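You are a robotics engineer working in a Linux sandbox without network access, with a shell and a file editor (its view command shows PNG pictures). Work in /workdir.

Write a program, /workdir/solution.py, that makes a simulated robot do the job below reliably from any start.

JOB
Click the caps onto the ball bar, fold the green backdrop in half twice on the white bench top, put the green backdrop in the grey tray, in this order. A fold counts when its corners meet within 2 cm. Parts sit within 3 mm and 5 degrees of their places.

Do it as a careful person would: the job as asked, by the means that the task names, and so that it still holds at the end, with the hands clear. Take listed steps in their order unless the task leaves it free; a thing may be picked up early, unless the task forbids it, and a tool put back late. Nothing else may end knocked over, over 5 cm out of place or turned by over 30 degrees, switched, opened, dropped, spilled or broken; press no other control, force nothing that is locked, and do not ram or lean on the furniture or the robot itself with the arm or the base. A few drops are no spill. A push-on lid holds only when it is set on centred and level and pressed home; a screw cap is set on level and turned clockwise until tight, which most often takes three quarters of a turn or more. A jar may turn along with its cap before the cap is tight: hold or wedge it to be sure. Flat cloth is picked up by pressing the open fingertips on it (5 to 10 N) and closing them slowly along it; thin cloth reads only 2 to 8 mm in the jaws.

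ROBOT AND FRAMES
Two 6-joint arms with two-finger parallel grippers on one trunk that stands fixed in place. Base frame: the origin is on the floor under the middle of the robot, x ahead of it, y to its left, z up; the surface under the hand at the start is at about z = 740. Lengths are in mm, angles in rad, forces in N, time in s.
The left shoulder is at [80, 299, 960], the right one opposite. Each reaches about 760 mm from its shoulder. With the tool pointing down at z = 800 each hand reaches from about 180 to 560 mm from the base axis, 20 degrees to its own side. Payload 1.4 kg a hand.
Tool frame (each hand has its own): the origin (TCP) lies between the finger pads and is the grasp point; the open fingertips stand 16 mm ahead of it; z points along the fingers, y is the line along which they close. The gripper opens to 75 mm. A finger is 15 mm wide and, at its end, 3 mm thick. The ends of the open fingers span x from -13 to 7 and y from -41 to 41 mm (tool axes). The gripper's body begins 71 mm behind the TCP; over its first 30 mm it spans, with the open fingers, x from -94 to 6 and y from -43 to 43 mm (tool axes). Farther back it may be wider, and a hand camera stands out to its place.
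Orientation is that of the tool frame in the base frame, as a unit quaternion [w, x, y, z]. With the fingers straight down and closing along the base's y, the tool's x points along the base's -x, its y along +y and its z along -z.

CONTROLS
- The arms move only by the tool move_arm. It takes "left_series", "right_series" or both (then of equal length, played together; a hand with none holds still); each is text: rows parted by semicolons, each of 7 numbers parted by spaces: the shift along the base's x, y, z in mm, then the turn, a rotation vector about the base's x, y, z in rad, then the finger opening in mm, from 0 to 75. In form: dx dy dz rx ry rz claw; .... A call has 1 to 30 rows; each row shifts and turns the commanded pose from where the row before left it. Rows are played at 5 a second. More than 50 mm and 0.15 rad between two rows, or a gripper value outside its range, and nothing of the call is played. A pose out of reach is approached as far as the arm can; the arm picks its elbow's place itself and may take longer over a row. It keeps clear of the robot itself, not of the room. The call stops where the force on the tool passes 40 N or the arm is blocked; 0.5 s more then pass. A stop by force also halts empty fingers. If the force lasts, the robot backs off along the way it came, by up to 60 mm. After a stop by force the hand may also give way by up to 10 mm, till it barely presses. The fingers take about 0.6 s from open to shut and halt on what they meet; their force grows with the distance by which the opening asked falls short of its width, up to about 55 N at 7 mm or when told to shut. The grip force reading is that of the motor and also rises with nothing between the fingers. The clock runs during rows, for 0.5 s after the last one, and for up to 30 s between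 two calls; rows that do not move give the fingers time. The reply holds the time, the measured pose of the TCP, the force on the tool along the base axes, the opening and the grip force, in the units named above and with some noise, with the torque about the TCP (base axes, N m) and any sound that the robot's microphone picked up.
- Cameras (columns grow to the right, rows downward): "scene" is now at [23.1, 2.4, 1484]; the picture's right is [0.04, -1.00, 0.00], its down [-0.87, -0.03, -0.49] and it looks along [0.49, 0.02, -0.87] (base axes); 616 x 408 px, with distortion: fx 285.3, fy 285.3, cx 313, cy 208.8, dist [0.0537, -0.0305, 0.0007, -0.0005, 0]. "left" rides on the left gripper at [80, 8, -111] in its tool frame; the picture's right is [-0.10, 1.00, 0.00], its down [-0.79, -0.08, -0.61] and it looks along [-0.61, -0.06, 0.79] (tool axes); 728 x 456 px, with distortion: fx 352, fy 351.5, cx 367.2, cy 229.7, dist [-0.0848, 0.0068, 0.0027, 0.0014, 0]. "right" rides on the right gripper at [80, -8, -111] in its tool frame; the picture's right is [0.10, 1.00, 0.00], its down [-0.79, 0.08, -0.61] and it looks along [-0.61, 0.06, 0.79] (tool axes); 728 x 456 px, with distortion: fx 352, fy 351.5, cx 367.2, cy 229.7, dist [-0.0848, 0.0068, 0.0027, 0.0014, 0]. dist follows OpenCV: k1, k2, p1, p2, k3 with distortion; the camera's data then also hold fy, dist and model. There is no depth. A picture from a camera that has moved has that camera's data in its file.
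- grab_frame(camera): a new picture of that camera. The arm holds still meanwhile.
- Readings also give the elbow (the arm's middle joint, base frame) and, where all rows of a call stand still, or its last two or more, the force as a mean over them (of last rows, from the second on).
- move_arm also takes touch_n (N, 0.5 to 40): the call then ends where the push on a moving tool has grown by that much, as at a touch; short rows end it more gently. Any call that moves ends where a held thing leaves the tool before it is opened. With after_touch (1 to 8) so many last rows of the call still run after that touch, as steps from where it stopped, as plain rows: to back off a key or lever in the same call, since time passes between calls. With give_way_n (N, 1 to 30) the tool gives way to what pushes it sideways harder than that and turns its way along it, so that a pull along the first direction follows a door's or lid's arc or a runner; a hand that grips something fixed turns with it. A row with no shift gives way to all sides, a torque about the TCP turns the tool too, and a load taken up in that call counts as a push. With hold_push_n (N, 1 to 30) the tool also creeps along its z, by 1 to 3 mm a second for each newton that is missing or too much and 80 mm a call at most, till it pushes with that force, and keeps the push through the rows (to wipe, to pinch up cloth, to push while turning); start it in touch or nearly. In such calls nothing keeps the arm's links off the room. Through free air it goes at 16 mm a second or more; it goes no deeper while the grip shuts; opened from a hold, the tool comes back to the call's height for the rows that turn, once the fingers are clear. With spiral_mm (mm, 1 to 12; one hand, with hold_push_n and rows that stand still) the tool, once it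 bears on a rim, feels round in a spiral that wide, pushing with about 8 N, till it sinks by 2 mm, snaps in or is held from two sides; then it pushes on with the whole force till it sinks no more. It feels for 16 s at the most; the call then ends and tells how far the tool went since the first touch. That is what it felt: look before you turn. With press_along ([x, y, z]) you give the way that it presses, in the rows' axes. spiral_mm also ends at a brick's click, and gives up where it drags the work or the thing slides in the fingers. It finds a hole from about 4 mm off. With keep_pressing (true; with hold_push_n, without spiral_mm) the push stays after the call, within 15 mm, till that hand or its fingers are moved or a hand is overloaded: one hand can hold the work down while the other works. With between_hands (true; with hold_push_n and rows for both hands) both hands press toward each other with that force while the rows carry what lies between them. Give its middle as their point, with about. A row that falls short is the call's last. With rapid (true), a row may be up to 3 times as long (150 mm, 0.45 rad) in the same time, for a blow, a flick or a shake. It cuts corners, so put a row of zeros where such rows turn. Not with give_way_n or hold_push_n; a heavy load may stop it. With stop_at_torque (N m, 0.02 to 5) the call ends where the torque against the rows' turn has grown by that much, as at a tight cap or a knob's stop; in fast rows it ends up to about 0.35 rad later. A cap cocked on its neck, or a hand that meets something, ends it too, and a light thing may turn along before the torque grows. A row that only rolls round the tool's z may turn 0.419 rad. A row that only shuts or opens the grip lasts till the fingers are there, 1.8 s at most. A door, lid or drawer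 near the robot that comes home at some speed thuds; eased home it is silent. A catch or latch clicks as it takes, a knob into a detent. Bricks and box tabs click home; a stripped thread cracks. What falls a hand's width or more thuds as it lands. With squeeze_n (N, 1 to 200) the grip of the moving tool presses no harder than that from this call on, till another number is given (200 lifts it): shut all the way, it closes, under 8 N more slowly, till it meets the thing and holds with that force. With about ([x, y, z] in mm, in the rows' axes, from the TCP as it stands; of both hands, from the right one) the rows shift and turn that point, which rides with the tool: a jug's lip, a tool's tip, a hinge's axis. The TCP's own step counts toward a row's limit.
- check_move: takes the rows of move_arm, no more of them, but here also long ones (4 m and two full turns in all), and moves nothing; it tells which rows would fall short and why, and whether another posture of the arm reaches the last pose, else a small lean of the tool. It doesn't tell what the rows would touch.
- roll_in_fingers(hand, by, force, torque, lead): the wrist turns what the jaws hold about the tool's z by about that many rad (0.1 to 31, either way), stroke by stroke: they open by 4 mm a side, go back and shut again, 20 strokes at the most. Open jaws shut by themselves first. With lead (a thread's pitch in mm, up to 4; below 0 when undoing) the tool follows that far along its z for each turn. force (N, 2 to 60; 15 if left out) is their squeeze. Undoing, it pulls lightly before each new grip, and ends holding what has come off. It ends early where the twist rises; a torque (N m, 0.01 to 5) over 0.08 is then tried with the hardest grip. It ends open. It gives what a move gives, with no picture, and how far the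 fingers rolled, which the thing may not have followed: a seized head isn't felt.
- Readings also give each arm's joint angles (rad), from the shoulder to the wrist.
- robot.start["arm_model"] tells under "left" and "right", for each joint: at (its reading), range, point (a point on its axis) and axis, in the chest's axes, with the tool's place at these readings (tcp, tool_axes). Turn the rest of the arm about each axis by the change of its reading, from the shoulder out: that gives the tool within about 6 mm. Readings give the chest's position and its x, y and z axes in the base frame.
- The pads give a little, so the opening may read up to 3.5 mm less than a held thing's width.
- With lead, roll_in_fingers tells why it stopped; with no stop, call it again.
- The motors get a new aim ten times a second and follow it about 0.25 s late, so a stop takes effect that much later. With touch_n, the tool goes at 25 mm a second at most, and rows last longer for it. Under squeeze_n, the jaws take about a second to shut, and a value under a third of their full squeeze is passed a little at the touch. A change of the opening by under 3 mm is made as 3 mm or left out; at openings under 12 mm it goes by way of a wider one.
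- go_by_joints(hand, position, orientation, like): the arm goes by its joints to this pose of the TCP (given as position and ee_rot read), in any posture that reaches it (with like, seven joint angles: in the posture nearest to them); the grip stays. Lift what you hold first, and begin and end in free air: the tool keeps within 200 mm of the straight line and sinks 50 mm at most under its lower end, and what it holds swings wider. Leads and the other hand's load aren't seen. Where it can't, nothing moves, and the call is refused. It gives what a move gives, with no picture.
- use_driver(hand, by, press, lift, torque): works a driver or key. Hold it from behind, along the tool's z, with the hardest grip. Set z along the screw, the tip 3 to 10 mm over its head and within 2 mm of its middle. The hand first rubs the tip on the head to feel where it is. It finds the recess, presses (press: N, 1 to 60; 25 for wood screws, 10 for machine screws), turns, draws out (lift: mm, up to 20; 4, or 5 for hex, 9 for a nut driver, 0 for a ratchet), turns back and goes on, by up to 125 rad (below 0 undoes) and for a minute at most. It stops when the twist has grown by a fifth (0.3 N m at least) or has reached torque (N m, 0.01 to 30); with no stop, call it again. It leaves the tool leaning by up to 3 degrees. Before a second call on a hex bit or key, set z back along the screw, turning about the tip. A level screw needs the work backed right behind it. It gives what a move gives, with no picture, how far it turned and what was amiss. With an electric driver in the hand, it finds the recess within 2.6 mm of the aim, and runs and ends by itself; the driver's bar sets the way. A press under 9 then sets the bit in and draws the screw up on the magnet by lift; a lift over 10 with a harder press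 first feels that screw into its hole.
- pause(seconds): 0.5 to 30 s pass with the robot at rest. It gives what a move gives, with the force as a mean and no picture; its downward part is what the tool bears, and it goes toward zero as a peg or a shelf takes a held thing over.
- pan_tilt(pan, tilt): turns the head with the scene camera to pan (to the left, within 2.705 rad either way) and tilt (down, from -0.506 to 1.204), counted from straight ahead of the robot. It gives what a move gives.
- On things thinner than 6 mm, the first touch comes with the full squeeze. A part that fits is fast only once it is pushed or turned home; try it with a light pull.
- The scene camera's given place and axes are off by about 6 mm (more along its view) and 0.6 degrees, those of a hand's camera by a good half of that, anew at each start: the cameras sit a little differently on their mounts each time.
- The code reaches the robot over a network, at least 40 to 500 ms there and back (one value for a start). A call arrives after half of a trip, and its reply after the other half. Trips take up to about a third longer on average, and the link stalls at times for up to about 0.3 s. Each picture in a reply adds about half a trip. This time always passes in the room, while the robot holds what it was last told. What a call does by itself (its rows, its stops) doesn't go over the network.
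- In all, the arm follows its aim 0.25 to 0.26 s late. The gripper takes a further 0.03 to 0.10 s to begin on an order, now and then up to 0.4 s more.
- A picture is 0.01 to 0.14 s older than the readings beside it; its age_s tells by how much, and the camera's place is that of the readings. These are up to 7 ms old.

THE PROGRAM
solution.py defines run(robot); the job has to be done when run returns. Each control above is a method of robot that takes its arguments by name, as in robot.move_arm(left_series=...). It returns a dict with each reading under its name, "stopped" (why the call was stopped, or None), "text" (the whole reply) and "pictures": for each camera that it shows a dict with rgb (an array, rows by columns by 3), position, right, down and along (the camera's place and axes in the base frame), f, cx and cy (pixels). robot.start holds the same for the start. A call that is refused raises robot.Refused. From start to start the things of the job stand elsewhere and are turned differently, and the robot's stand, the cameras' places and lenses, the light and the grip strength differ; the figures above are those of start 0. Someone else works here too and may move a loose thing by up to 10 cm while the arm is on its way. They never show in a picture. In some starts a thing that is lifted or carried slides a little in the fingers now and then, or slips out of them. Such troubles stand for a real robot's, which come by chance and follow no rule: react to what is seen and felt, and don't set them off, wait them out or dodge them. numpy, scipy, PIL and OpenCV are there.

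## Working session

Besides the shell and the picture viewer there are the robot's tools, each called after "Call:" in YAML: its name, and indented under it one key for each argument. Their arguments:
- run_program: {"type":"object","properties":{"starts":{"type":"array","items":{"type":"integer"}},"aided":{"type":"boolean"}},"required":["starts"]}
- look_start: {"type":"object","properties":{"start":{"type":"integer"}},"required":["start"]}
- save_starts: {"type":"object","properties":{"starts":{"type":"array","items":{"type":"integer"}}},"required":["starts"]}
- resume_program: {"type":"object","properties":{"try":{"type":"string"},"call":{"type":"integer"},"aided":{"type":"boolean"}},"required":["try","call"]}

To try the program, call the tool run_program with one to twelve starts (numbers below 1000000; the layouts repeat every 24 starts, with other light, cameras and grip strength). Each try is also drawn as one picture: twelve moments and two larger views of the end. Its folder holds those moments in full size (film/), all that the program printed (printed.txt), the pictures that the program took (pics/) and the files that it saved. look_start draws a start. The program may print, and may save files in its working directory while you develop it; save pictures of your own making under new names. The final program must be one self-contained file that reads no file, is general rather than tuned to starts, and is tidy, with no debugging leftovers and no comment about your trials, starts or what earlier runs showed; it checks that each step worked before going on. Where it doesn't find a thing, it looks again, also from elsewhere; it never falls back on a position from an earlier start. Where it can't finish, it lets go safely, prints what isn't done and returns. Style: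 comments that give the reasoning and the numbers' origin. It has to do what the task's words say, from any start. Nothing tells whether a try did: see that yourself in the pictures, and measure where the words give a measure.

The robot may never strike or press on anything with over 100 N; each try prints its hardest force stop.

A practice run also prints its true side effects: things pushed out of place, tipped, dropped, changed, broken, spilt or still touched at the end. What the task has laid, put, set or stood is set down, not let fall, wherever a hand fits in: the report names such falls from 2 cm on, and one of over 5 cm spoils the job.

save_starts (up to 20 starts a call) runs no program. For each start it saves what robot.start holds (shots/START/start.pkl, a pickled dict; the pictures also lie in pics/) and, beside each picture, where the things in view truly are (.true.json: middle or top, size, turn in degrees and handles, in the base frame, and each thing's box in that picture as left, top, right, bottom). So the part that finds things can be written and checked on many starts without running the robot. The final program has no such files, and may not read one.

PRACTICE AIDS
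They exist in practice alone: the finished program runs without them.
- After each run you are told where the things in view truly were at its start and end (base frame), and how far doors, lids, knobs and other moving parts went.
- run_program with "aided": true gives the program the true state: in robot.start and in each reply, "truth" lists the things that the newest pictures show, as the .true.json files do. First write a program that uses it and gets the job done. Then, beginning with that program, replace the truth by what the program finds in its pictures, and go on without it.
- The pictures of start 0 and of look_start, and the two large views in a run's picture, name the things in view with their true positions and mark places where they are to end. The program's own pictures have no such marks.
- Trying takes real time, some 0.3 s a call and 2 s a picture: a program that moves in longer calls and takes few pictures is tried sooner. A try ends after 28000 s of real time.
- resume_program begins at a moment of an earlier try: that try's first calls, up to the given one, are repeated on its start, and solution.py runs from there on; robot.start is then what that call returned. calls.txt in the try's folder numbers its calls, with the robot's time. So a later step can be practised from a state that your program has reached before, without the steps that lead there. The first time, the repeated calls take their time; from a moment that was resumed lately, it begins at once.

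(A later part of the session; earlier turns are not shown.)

```bash
cd /workdir && cat src/c_motion.py
```

```text
# --------------------------------------------------------------------------------------
# Motion
# --------------------------------------------------------------------------------------

STIFFNESS = np.array([80, 80, 80, 10, 10, 10]) * 1000.0  # N mm/rad, from pressing on the bench
ROW_SHIFT, ROW_TURN = 48.0, 0.145  # just inside move_arm's limits for a row
OPEN = 75.0
TURN_WEIGHT = 70.0  # mm of miss that a turn of 1 rad counts as
HEAD_TURNS = [(0.15, 1.03), (0.5, 0.95), (-0.2, 0.95)]  # (pan, tilt); the first shows all of the job
# Raised high and pointing ahead, an arm hides nothing on the bench from the scene camera.
HOME = {hand: (np.array([400.0, 290 * s, 1150]), tool_axes(lean=50 * DEG)) for hand, s in SIDE.items()}


class Stopped(Exception):
    """A move was cut short by force, or fell short of its pose."""


def as_text(rows):
    return "; ".join(" ".join(f"{v:.5f}" for v in row) for row in rows)


class Arm:
    """One arm's readings, and what it was last told."""

    def __init__(self, hand, calibration, reply):
        self.hand, self.calibration = hand, calibration
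        self.read(reply)
        self.goal = self.q  # the motor angles wanted
        self.lead = np.zeros(6)  # the command's lead over them
        self.told = forward(hand, self.q)  # move_arm's rows count from this pose
        self.adrift = False  # True while `told` is only a guess
        self.opening = OPEN

    def read(self, reply):
        self.q = np.delete(np.array(reply[self.hand + "_joint angles"], float), 2)
        self.width = float(reply[self.hand + "_grip_width"])
        self.force = np.array(reply[self.hand + "_wrist_force"], float)

    @property
    def band(self):
        """How far short of its command each joint stops, as measured in slow sweeps.

        Every command leads the wanted angle by that much. At the shoulder and the elbow,
        the friction grows with the lever of the hand's weight.
        """
        points, _, (tip, _) = arm_chain(self.hand, self.goal)
        shoulder, elbow = np.linalg.norm(((points[4] + tip) / 2 - points[1:3])[:, :2], axis=1)
        return np.array([0.4, 0.25 + 0.0032 * shoulder, 0.35 + 0.0022 * elbow, 1.2, 1.05, 0.72]) * DEG

    @property
    def pull(self):
        """For each joint, from -1 to 1, which way its motor pulls."""
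        return np.clip((self.goal + self.lead - self.q) / (0.5 * self.band), -1, 1)

    @property
    def pose(self):
        """Where the tool truly is."""
        return self.calibration.tool_pose(self.hand, self.q, self.pull)

    @property
    def target(self):
        """Where the tool is meant to be."""
        return self.calibration.tool_pose(self.hand, self.goal, np.clip(self.lead / self.band, -1, 1))

    def angles(self, pose):
        return self.calibration.motor_angles(self.hand, pose)[0]

    def give(self, force):
        """How far the commands must lead the joints for the tool to push with this force."""
        points, axes, (tip, _) = arm_chain(self.hand, self.goal)
        return np.cross(axes, tip - points) @ force / STIFFNESS

    def rows_to(self, command, opening):
        """The rows that take the commanded pose to these joint angles."""
        pose = forward(self.hand, command)
        shift, spin = pose[0] - self.told[0], turn_between(self.told[1], pose[1])
        self.told, self.opening = pose, opening
        return np.r_[shift, spin, opening]

    def step_to(self, q, opening, extra=0.0):
        """The row for one step of a path; `extra` is added to the command, to push."""
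        band = self.band
        self.lead = np.clip(self.lead + 8 * (q - self.goal), -band, band)
        self.goal = q
        return self.rows_to(q + self.lead + extra, opening)


class Rig:
    """Moves the arms in true coordinates and takes calibrated pictures."""

    def __init__(self, robot):
        self.robot = robot
        self.calibration = Calibration()
        self.room = Room(self.calibration)
        self.arms = {hand: Arm(hand, self.calibration, robot.start) for hand in SIDE}
        self.reply = robot.start
        self.clicks = 0
        self.head = None

    def note(self, reply):
        self.reply = reply
        self.clicks += "snap" in reply["text"] or "click" in reply["text"]
        for arm in self.arms.values():
            arm.read(reply)
        return reply

    def play(self, rows, **options):
        """Plays {hand: rows} together, splitting rows that are too long for move_arm."""
        count = max(len(series) for series in rows.values())
        table = np.array([list(series) + [np.r_[np.zeros(6), series[-1][6]]] * (count - len(series))
                          for series in rows.values()])
        size = np.maximum(np.linalg.norm(table[..., :3], axis=2) / ROW_SHIFT,
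                          np.linalg.norm(table[..., 3:6], axis=2) / ROW_TURN)
        parts = np.maximum(np.ceil(size.max(0)), 1).astype(int)
        table[..., :6] /= parts[:, None]
        table = np.repeat(table, parts, axis=1)
        for first in range(0, table.shape[1], 30):
            series = {hand + "_series": as_text(part[first:first + 30]) for hand, part in zip(rows, table)}
            self.note(self.robot.move_arm(**series, **options))
            if self.reply["stopped"] or "out of reach" in self.reply["text"]:
                # The robot has changed the commanded pose to about where the arm got to.
                for arm in (self.arms[hand] for hand in rows):
                    arm.lead = arm.lead * ("now the measured one" not in self.reply["text"])
                    arm.goal, arm.told, arm.adrift = arm.q, forward(arm.hand, arm.q + arm.lead), True
                raise Stopped(self.reply["stopped"] or "a pose was out of reach")

    def anchor(self, hand):
        """Makes the commanded pose known again; go_by_joints is the one absolute command."""
        arm = self.arms[hand]
        if arm.adrift:
            position, axes = forward(hand, arm.q)
            try:
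                reply = self.robot.go_by_joints(
                    hand=hand, position=position.tolist(), like=np.insert(arm.q, 2, 0).tolist(),
                    orientation=np.roll(Rotation.from_matrix(axes).as_quat(), 1).tolist())
            except self.robot.Refused:
                return
            arm.goal, arm.lead, arm.told, arm.adrift = arm.q, np.zeros(6), (position, axes), bool(reply["stopped"])
            self.note(reply)

    def follow(self, paths, opening=None, **options):
        """Follows {hand: motor angles for each row}."""
        self.play({hand: [self.arms[hand].step_to(q, self.arms[hand].opening if opening is None else opening)
                          for q in path] for hand, path in paths.items()}, **options)

    def line_path(self, hand, poses, step, start=None):
        """Motor angles along straight lines through these poses, `step` mm to a row."""
        arm, path = self.arms[hand], []
        here = arm.target if start is None else start
        for pose in poses:
            size = max(np.linalg.norm(pose[0] - here[0]), 300 * np.linalg.norm(turn_between(here[1], pose[1])))
            count = int(size / step) + 1
            path += [arm.angles(blend(here, pose, (k + 1) / count)) for k in range(count)]
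            here = pose
        return path

    def line(self, hand, *poses, step=25.0, opening=None, **options):
        path = self.line_path(hand, poses, step)
        self.follow({hand: path + path[-1:]}, opening, **options)

    def joint_path(self, start, end):
        count = int(np.max(np.abs(end - start) / [0.07, 0.08, 0.08, 0.1, 0.12, 0.12])) + 1
        return list(np.linspace(start, end, count + 1)[1:])

    def swing(self, goals, opening=None):
        """Moves in joint space to {hand: motor angles}."""
        for hand in goals:
            self.anchor(hand)
        self.follow({hand: self.joint_path(self.arms[hand].goal, q) + [q] for hand, q in goals.items()}, opening)

    def path_clearance(self, hand, path, opening, held=None, **spared):
        """For each step of a path, the clearance from the room and the other arm; `held` is a cap's centre in tool axes."""
        poses = [self.calibration.tool_pose(hand, q, 0.0) for q in path]
        poses = np.array([p for p, _ in poses]), np.array([r for _, r in poses])
        other = self.arms["left" if hand == "right" else "right"]
        gap = np.minimum(self.room.clearance(hand, poses, opening, **spared),
                         gap_between(body_balls(hand, poses, opening), body_balls(other.hand, other.pose, other.width)) - 30)
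        if held is not None:
            centres = poses[0] + poses[1] @ held
            gap = np.minimum(gap, np.minimum(self.room.distance(centres, **spared), centres[:, 2] - BENCH_Z) - 32)
        return gap

    def allows(self, hand, path):
        """Whether the robot's own planner would follow the path all the way."""
        here, rows = self.arms[hand].told, []
        for k in np.unique(np.linspace(0, len(path) - 1, 30).astype(int)):
            pose = forward(hand, path[k])
            rows.append(np.r_[pose[0] - here[0], turn_between(here[1], pose[1]), self.arms[hand].opening])
            here = pose
        try:
            text = self.robot.check_move(**{hand + "_series": as_text(rows)})["text"]
            if "fall short" in text: P("  CHECK", path[-1], [l[:300] for l in text.splitlines() if "short" in l])  #DEV
            return "fall short" not in text
        except self.robot.Refused:
            return True  # too long to be checked in one go

    def paths_to(self, hand, pose):
        """Ways to a pose in joint space: direct ones first, then higher ones, then roundabout ones."""
        arm = self.arms[hand]
        start, end, inward = arm.target, arm.angles(pose), np.array([0.2, 0, 0, 0, 0, 0])
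        for detour in ("none", "inward", "home"):
            for rise, fall in ((0, 0), (0, 40), (40, 0), (40, 40), (90, 90), (150, 150)):
                a, b = (np.clip(arm.angles(shifted(p, h * UP)), JOINT_LOW + 0.03, JOINT_HIGH - 0.03)
                        for p, h in ((start, rise), (pose, fall)))
                between = {"none": [], "inward": [a + inward, b + inward], "home": [arm.angles(HOME[hand])]}[detour]
                knots = [arm.goal, a, *between, b, end]
                yield [q for c, d in zip(knots, knots[1:]) if np.abs(d - c).max() > 0.02 for q in self.joint_path(c, d)] + [end]

    def travel(self, hand, pose, opening=None, held=None):
        """Takes the first way to a pose that keeps 20 mm clear, or as clear as its ends are; else the clearest."""
        self.anchor(hand)
        arm = self.arms[hand]
        width = max(arm.width, opening or 0)
        ends = self.path_clearance(hand, [arm.goal, arm.angles(pose)], width, held).min() - 2
        tight = []
        for path in self.paths_to(hand, pose):
            gap = self.path_clearance(hand, path, width, held).min()
            if gap < min(20, ends):
                tight.append((gap, path))
            elif self.allows(hand, path):
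                return self.follow({hand: path}, opening)
        P("  TIGHT", ends, [round(g) for g, _ in tight], arm.goal, arm.angles(pose))  #DEV
        for gap, path in sorted(tight, key=lambda way: -way[0]):
            if gap > 2 and self.allows(hand, path):
                return self.follow({hand: path}, opening)
        raise Stopped("there is no clear way")

    def back_off(self, hand):
        """Lifts a hand clear of whatever stopped it, as far as there is room."""
        arm = self.arms[hand]
        for _ in range(2):
            try:
                self.anchor(hand)
                pose = shifted(arm.target, 30 * UP)
                before, after = (self.room.ease(hand, (p[0][None], p[1][None]), arm.width)[0] for p in (arm.target, pose))
                if before < 20 and after > min(before, 2):
                    self.line(hand, pose)
            except Stopped:
                continue

    def go_home(self, *hands):
        for hand in hands:
            if np.linalg.norm(self.arms[hand].target[0] - HOME[hand][0]) > 40:
                self.travel(hand, HOME[hand])

    def settle(self, hand, pose=None, within=1.2, tries=14):
        """Trims the joints' commands until the tool is at the pose. Gives the miss in mm.

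        A joint that is set moving stops again some 0.2 degrees off by chance, so each try
        moves only the set of joints that promises to leave the smallest miss.
        """
        arm = self.arms[hand]
        pose = arm.target if pose is None else pose
        urge = np.zeros(6)  # extra lead for joints that did not budge
        for attempt in range(tries + 1):
            now = arm.pose
            miss = np.r_[pose[0] - now[0], TURN_WEIGHT * turn_between(now[1], pose[1])]
            if np.linalg.norm(miss) < within + 0.2 * attempt or attempt == tries:
                return np.linalg.norm(miss)
            points, axes, (tip, _) = arm_chain(hand, arm.q)
            effect = np.c_[np.cross(axes, tip - points), TURN_WEIGHT * axes].T
            choices = [(chosen, np.linalg.lstsq(effect * chosen, miss, rcond=None)[0]) for chosen in grid(*[(0, 1)] * 6)[1:]]
            chosen, step = min(choices, key=lambda c: np.sum((miss - effect @ c[1]) ** 2) + np.sum((0.15 * DEG * effect * c[0]) ** 2))
            before, held, way = arm.q, arm.goal + arm.lead - arm.q, np.sign(step)
            lead = way * np.maximum(held * way, 0.8 * arm.band) + urge * (held * way > 0) * way
            # The joints left alone get some slack, or they might jump on later.
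            slack = np.clip(held, -0.6 * arm.band, 0.6 * arm.band)
            arm.goal, arm.lead = arm.q + step, np.clip(np.where(chosen, lead, slack), -2 * arm.band, 2 * arm.band)
            self.play({hand: [arm.rows_to(arm.goal + arm.lead, arm.opening), np.r_[np.zeros(6), arm.opening]]})
            urge = 0.1 * arm.band * (chosen * (np.abs(arm.q - before) < 0.04 * DEG))
            self.misses = getattr(self, "misses", []) + [np.linalg.norm(miss)]  #DEV

    def grip(self, openings, rows=3, **options):
        for hand, opening in openings.items():
            self.arms[hand].opening = opening
        self.play({hand: [np.r_[np.zeros(6), opening]] * rows for hand, opening in openings.items()}, **options)

    def turn_head(self, pan, tilt):
        if self.head != (pan, tilt):
            self.head = pan, tilt
            self.note(self.robot.pan_tilt(pan=pan, tilt=tilt))

    def as_view(self, camera, picture):
        view = View(camera, picture)
        if camera in SIDE:
            arm = self.arms[camera]
            offset, facing = nominal_mount(camera)
            axes = view.read_pose[1] @ facing.T  # the camera's data have more digits than the readings
            view.q, view.pull = inverse(camera, view.read_pose[0] - axes @ offset, axes)[0], arm.pull
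            view.hidden = view.cover(gripper_parts(arm.width), self.calibration.mount[camera], 4)
        view.pose = self.calibration.camera_pose(view)
        return view

    def look(self, camera):
        reply = self.robot.grab_frame(camera=camera)
        self.clicks += "snap" in reply["text"] or "click" in reply["text"]
        view = self.as_view(camera, reply["pictures"][camera])
        view.truth = reply.get("truth")  #DEV
        self.views = getattr(self, "views", []) + [(view, set(self.room.capped))]  #DEV
        return view


# --------------------------------------------------------------------------------------
# Looking round
# --------------------------------------------------------------------------------------

def viewpoints(rig, hand, target, ranges):
    """Comfortable poses from which a hand's camera sees a point past its fingers, and the camera's places."""
    turns = grid(np.arange(-120, 121, 20), np.arange(-30, 61, 15), (-30, 0, 30)) * DEG
    axes = np.array([tool_axes(*row) for row in turns])[:, None]
    sights = np.array([reach * unit([-0.36, across, 1]) for reach in ranges for across in (-0.35, 0, 0.35)])
    eyes = (target - (axes @ sights[..., None])[..., 0]).reshape(-1, 3)
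    axes = np.repeat(axes, len(sights), 1).reshape(-1, 3, 3)
    positions = eyes - axes @ rig.calibration.mount[hand][0]
    good = (rig.room.ease(hand, (positions, axes), OPEN) > 14) & (positions[:, 2] > BENCH_Z + 100)
    return (positions[good], axes[good]), eyes[good]


def track_bar(rig, view, unsure=()):
    """Learns from the bar in a view. If it is not where it was, finds it anew. True if it was seen."""
    calibration, capped = rig.calibration, rig.room.capped
    if calibration.see_bar(view, capped, unsure):
        return True
    found = find_bar(view)
    if found is None:
        return False
    state, cov = calibration.x.copy(), calibration.cov.copy()
    calibration.set_landmark("bar", found, [12, 12, 3 * DEG])
    if calibration.see_bar(view, capped, unsure):
        return True
    calibration.x, calibration.cov = state, cov
    return False


def calibrate(rig, hand, target, learn, count, ranges, turns=np.inf):
    """Pictures a landmark from postures as unlike each other as can be; `learn` takes each view."""
    (positions, axes), _ = viewpoints(rig, hand, target, ranges)
    angles = rig.arms[hand].angles((positions, axes))
    novelty = np.where(np.abs(angles - JOINT_MIDDLE).max(1) < turns, 9 - np.linalg.norm(angles - JOINT_MIDDLE, axis=1), 0)
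    used = 0
    for _ in range(2 * count):
        if used == count or not novelty.any():
            break
        k = novelty.argmax()
        novelty = np.minimum(novelty, np.linalg.norm(angles - angles[k], axis=1))
        try:
            rig.travel(hand, (positions[k], axes[k]), OPEN)
        except Stopped:
            rig.anchor(hand)
            continue
        used += bool(learn(rig.look(hand)))
    if used < count / 2:
        raise Failure(f"the {hand} arm could not be calibrated")


def get_bearings(rig):
    """Fits the hand cameras' mounts, finds the bar and calibrates the left arm on it."""
    calibration = rig.calibration
    for hand in SIDE:
        calibration.mount[hand] = fit_mount(View(hand, rig.robot.start["pictures"][hand]))[0]
    rig.swing({hand: rig.arms[hand].angles(HOME[hand]) for hand in SIDE})  # straight up, into free air
    for pan, tilt in HEAD_TURNS:
        rig.turn_head(pan, tilt)
        view = rig.look("scene")
        found = find_bar(view)
        if found is not None:
            calibration.set_landmark("bar", found, [15, 15, 3 * DEG])
            if calibration.see_bar(view):
                break
    else:
        raise Failure("the ball bar was not found")
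    rig.room.frame = calibration.bar.copy()
    calibrate(rig, "left", raised(calibration.bar, BAR_TOP), lambda view: track_bar(rig, view), 7, (290, 360), 1.3)
    rig.room.frame = calibration.bar.copy()
```

```bash
cd /workdir && cat src/a_base.py src/b_zroom.py
```

```text
import cv2
import numpy as np
from scipy.spatial.transform import Rotation

# --------------------------------------------------------------------------------------
# Geometry. Lengths are in mm, angles in rad, and a pose is a pair (position, 3x3 axes).
# --------------------------------------------------------------------------------------

BENCH_Z = 740.0
UP = np.array([0.0, 0.0, 1.0])
SIDE = {"left": 1.0, "right": -1.0}
DEG = np.pi / 180


class Failure(Exception):
    """A step of the job cannot be finished."""


def unit(v):
    v = np.asarray(v, float)
    return v / (np.linalg.norm(v, axis=-1, keepdims=True) + 1e-12)


def turn(rotvec):
    return Rotation.from_rotvec(rotvec).as_matrix()


def turn_between(start, end):
    """The rotation vector, in base axes, that takes the axes `start` to `end`."""
    return Rotation.from_matrix(end @ start.T).as_rotvec()


def turn_about(axis, angle):
    c, s = np.cos(angle), np.sin(angle)
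    i, j = (axis + 1) % 3, (axis + 2) % 3
    m = np.eye(3)
    m[i, i], m[i, j], m[j, i], m[j, j] = c, -s, s, c
    return m


def level(angle):
    """The horizontal unit vector with this heading."""
    return np.array([np.cos(angle), np.sin(angle), 0.0])


def heading(v):
    return np.arctan2(v[1], v[0])


def tool_axes(yaw=0.0, lean=0.0, side=0.0):
    """Fingers down and closing along y, then leaned to the left, leaned forward and yawed."""
    return turn_about(2, yaw) @ turn_about(1, -lean) @ turn_about(0, side) @ np.diag([-1.0, 1, -1])


def shifted(pose, step):
    return pose[0] + step, pose[1]


def blend(a, b, t):
    return a[0] + t * (b[0] - a[0]), turn(t * turn_between(a[1], b[1])) @ a[1]


def from_frame(frame, local):
    """Points given along, across and by height in a frame (x, y, heading) on the floor."""
    return np.asarray(local, float) @ turn_about(2, frame[2]).T + [frame[0], frame[1], 0]


def in_frame(frame, points):
    return (points - np.array([frame[0], frame[1], 0])) @ turn_about(2, frame[2])


def cylinder(centre, axis, radius, length, count=40):
    """Points on the two end circles of a cylinder."""
    u = unit(np.cross(axis, [0.31, 0.52, 0.8]))
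    a = np.linspace(0, 2 * np.pi, count, endpoint=False)[:, None]
    ring = centre + radius * (np.cos(a) * u + np.sin(a) * np.cross(axis, u))
    return np.vstack([ring + axis * length / 2, ring - axis * length / 2])


def grid(*values):
    """All combinations of the values, one to a row."""
    return np.stack(np.meshgrid(*values, indexing="ij"), -1).reshape(-1, len(values)).astype(float)


def slopes(function, x, step):
    """A function's value at x and its Jacobian by forward differences."""
    value = function(x)
    return value, np.array([(function(x + d) - value) / h for d, h in zip(np.diag(step), step)]).T


# --------------------------------------------------------------------------------------
# Kinematics. The link lengths and joint ranges are those of robot.start["arm_model"];
# its third, fixed joint is left out. The ranges of the elbow and the fifth joint are cut
# short, where the arm folds onto itself or the wrist's axes line up.
# --------------------------------------------------------------------------------------

UPPER_ARM = 264.0
FOREARM = np.array([245.0, 0.0, 60.0])
WRIST_LINK = 74.0
HAND_LINK = np.array([44.0, 0.0, 166.3])  # wrist centre to TCP, in tool axes
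FLANGE_TO_TOOL = np.array([[0, 0, 1.0], [0, 1, 0], [-1, 0, 0]])
JOINT_LOW = np.array([-2.583, -1.536, 0.035, -1.536, 0.22, -2.059])
JOINT_HIGH = np.array([3.019, 2.059, 2.75, 1.536, 2.92, 2.059])
JOINT_MIDDLE = np.array([0.0, 0.4, 1.5, 1.1, 1.57, 0.0])


def arm_root(hand):
    return np.array([60.0, 300.0 * SIDE[hand], 960.0])


def arm_chain(hand, q):
    """A point on each joint's axis, the axes, and the tool's pose."""
    s = SIDE[hand]
    r = turn_about(2, -s * q[0])
    across = r[:, 1]
    shoulder = arm_root(hand) + 20 * r[:, 0]
    r = r @ turn_about(1, q[1])
    elbow = shoulder + UPPER_ARM * r[:, 2]
    r = r @ turn_about(1, q[2] - np.pi / 2)
    pitch = elbow + r @ FOREARM
    r = r @ turn_about(1, q[3])
    wrist = pitch + WRIST_LINK * r[:, 0]
    tool = r @ turn_about(2, s * (q[4] - np.pi / 2)) @ turn_about(0, -s * q[5]) @ FLANGE_TO_TOOL
    points = np.array([arm_root(hand), shoulder, elbow, pitch, wrist, wrist])
    axes = np.array([-s * UP, across, across, across, s * r[:, 2], -s * tool[:, 2]])
    return points, axes, (wrist + tool @ HAND_LINK, tool)


def forward(hand, q):
    return arm_chain(hand, q)[2]


def inverse(hand, position, axes):
    """Elbow-up joint angles for one pose or many, and the reach left over (mm)."""
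    s = SIDE[hand]
    w = position - axes @ HAND_LINK - arm_root(hand)
    azimuth = np.arctan2(w[..., 1], w[..., 0])
    c, n = np.cos(azimuth)[..., None], np.sin(azimuth)[..., None]
    outward = c * axes[..., 0, :] + n * axes[..., 1, :]
    sideways = c * axes[..., 1, :] - n * axes[..., 0, :]
    yaw = np.arcsin(np.clip(sideways[..., 2], -1, 1))
    roll = np.arctan2(sideways[..., 0], sideways[..., 1])
    pitch = np.pi / 2 + np.arctan2(-outward[..., 2], -axes[..., 2, 2])
    u = np.hypot(w[..., 0], w[..., 1]) - 20 - WRIST_LINK * np.cos(pitch)
    v = w[..., 2] + WRIST_LINK * np.sin(pitch)
    a, b = UPPER_ARM, np.linalg.norm(FOREARM)
    bend = np.arccos(np.clip((u * u + v * v - a * a - b * b) / (2 * a * b), -1, 1))
    shoulder = np.arctan2(u, v) - np.arctan2(b * np.sin(bend), a + b * np.cos(bend))
    elbow = bend + np.arctan2(FOREARM[2], FOREARM[0])
    q = [-s * azimuth, shoulder, elbow, pitch - shoulder - elbow + np.pi / 2, np.pi / 2 + s * yaw, -s * roll]
    return np.stack(q, -1), a + b - np.hypot(u, v)


# --------------------------------------------------------------------------------------
# Clearances
# --------------------------------------------------------------------------------------

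ARM_BALLS = 15  # how many of body_balls belong to the arm's links


def hand_balls(hand, opening):
    """Rows (x, y, z, radius), in tool axes, of points and balls that outline a gripper."""
    balls = [[x, s * (opening / 2 + depth), z, 0] for s in (1, -1) for z, back, thickness in FINGER_SECTIONS
             for x in np.linspace(7, back, int((7 - back) / 16) + 2) for depth in ({thickness, 1} if z < 0 else {thickness})]
    balls += [[x, y, z, 0] for x in (6, -27, -60, -94) for y in (-45, -22, 0, 22, 45) for z in (-64, -100)]
    s = SIDE[hand]
    balls += [[87, 9 * s, -120, 18], [55, 5 * s, -121, 7], [25, 3 * s, -121, 7]]  # the camera on its stalk
    return np.array(balls + [[-44, 0, -125, 32], [-44, 0, -166, 38]], float)


def body_balls(hand, pose, opening):
    """Centres and radii of the gripper's balls, then the arm's, for one pose or many."""
    position, axes = pose
    local = hand_balls(hand, opening)
    q = inverse(hand, position, axes)[0][..., None, :]
    # In the arm's upright plane, a point is the complex number (outward + i * upward).
    upper = 1j * np.exp(-1j * q[..., 1])
    fore = upper * np.exp(-1j * q[..., 2])
    elbow = 20 + UPPER_ARM * upper
    plane = np.concatenate([20 + UPPER_ARM * upper * np.linspace(0.2, 0.8, 5), elbow + fore * [25j, 40 + 45j],
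                            elbow + fore * (np.linspace(40, FOREARM[0], 7) + 1j * FOREARM[2]),
                            elbow + fore * (FOREARM[0] + 1j * FOREARM[2] + 40 * np.exp(-1j * q[..., 3]))], -1)
    azimuth = -SIDE[hand] * q[..., 0]
    links = arm_root(hand) + np.stack([plane.real * np.cos(azimuth), plane.real * np.sin(azimuth), plane.imag], -1)
    centres = position[..., None, :] + local[:, :3] @ np.swapaxes(axes, -1, -2)
    return np.concatenate([centres, links], -2), np.r_[local[:, 3], [45] * 5, 68, 68, [42] * 7, 38]


def gap_between(first, second):
    """The least distance between two sets of balls."""
    apart = np.linalg.norm(first[0][..., :, None, :] - second[0][..., None, :, :], axis=-1)
    return (apart - first[1][:, None] - second[1]).min((-1, -2))


def box_distance(points, low, high):
    out = np.maximum(np.asarray(low) - points, points - np.asarray(high))
    return np.minimum(out.max(-1), 0) + np.linalg.norm(np.maximum(out, 0), axis=-1)


def cylinder_distance(points, centre, axis, radius, length):
    along = (points - centre) @ axis
    across = np.sqrt(np.maximum(((points - centre) ** 2).sum(-1) - along ** 2, 0)) - radius
    along = np.abs(along) - length / 2
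    return np.minimum(np.maximum(across, along), 0) + np.hypot(np.maximum(across, 0), np.maximum(along, 0))


# The room as measured in pictures, in the bar's frame (along it, across it, height).
BENCH_LOW, BENCH_HIGH = np.array([-180.0, -780]), np.array([410.0, 225])  # the part used for the job
RACK_CORNER = (-280.0, 190.0)
TRAY_HALF, TRAY_RIM = np.array([145.0, 125.0]), BENCH_Z + 25
# The robot's own platform, widened by the 10 mm that its motion planner keeps off it.
PLATFORM_LOW, PLATFORM_HIGH = (-500, -455, 784), (175, 455, 903)


class Room:
    """What the arms have to keep clear of."""

    def __init__(self, calibration):
        self.calibration = calibration
        self.frame = None  # the bar's pose as first found; the furniture is placed by it
        self.caps = []  # the loose ones, as (centre, axis toward the open end)
        self.capped = set()
        self.tray = None  # (x, y, heading)

    def inside_bench(self, points):
        """How far points are inside the bench top's outline."""
        local = in_frame(self.frame, points)[..., :2]
        return np.minimum(local - BENCH_LOW, BENCH_HIGH - local).min(-1)

    def seat(self, ball):
        return from_frame(self.calibration.bar, [BALL_SPOTS[ball], 0, SEATED_Z])

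    def distance(self, points, cap=None, ball=None):
        """From each point to the nearest thing on or behind the bench, but for one cap or ball."""
        local, slab = in_frame(self.frame, points), np.array([BAR_LENGTH / 2, BAR_WIDTH / 2, BAR_TOP])
        found = [BENCH_HIGH[0] - local[..., 0],  # the wall behind the bench
                 box_distance(in_frame(self.calibration.bar, points), -slab, slab)]
        found += [cylinder_distance(points, self.seat(k), UP, CAP_RADIUS, CAP_LENGTH) if k in self.capped else
                  cylinder_distance(points, self.seat(k) - 5 * UP, UP, COLLAR_RADIUS, CAP_LENGTH)
                  for k in range(4) if k != ball]
        found += [cylinder_distance(points, *other, CAP_RADIUS, CAP_LENGTH) for other in self.caps if other is not cap]
        return np.min(found, 0)

    def clearance(self, hand, pose, opening, **spared):
        """How far the arm is from touching anything. The fingertips may go down to the bench.

        The farther a part is behind the fingertips, the less surely it is placed, so it is
        counted up to 6 mm larger.
        """
        centres, radii = body_balls(hand, pose, opening)
        radii = radii + 6 * np.clip(np.r_[(-hand_balls(hand, opening)[:, 2] - 10) / 60, np.ones(ARM_BALLS)], 0, 1)
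        tips = np.r_[hand_balls(hand, opening)[:, 2] > 0, np.zeros(ARM_BALLS, bool)]
        height = centres[..., 2] - BENCH_Z
        gap = np.minimum(self.distance(centres, **spared), np.where(tips & (height > 1.5), height + 10, height)) - radii
        gripper = centres[..., :-ARM_BALLS, :]
        own = np.minimum(box_distance(gripper, PLATFORM_LOW, PLATFORM_HIGH),
                         cylinder_distance(gripper, arm_root(hand), UP, 66, 220)) - radii[:-ARM_BALLS]
        # The elbow may have to pass the rack closely. Its outline includes a margin, so a mm counts as four.
        rack = box_distance(in_frame(self.frame, centres), (-2000, RACK_CORNER[1], 0), (RACK_CORNER[0], 2000, 2000)) - radii
        return np.minimum(np.minimum(gap, 4 * rack).min(-1), own.min(-1))

    def ease(self, hand, pose, opening, **spared):
        """For many poses, the least of: clearance, reach left over, and joint travel left (100 to a rad)."""
        q, spare = self.calibration.motor_angles(hand, pose)
        rating = np.minimum(spare, 100 * np.minimum(q - JOINT_LOW, JOINT_HIGH - q).min(-1))
        some = rating > 0
        rating[some] = np.minimum(rating[some], self.clearance(hand, (pose[0][some], pose[1][some]), opening, **spared))
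        return rating
```

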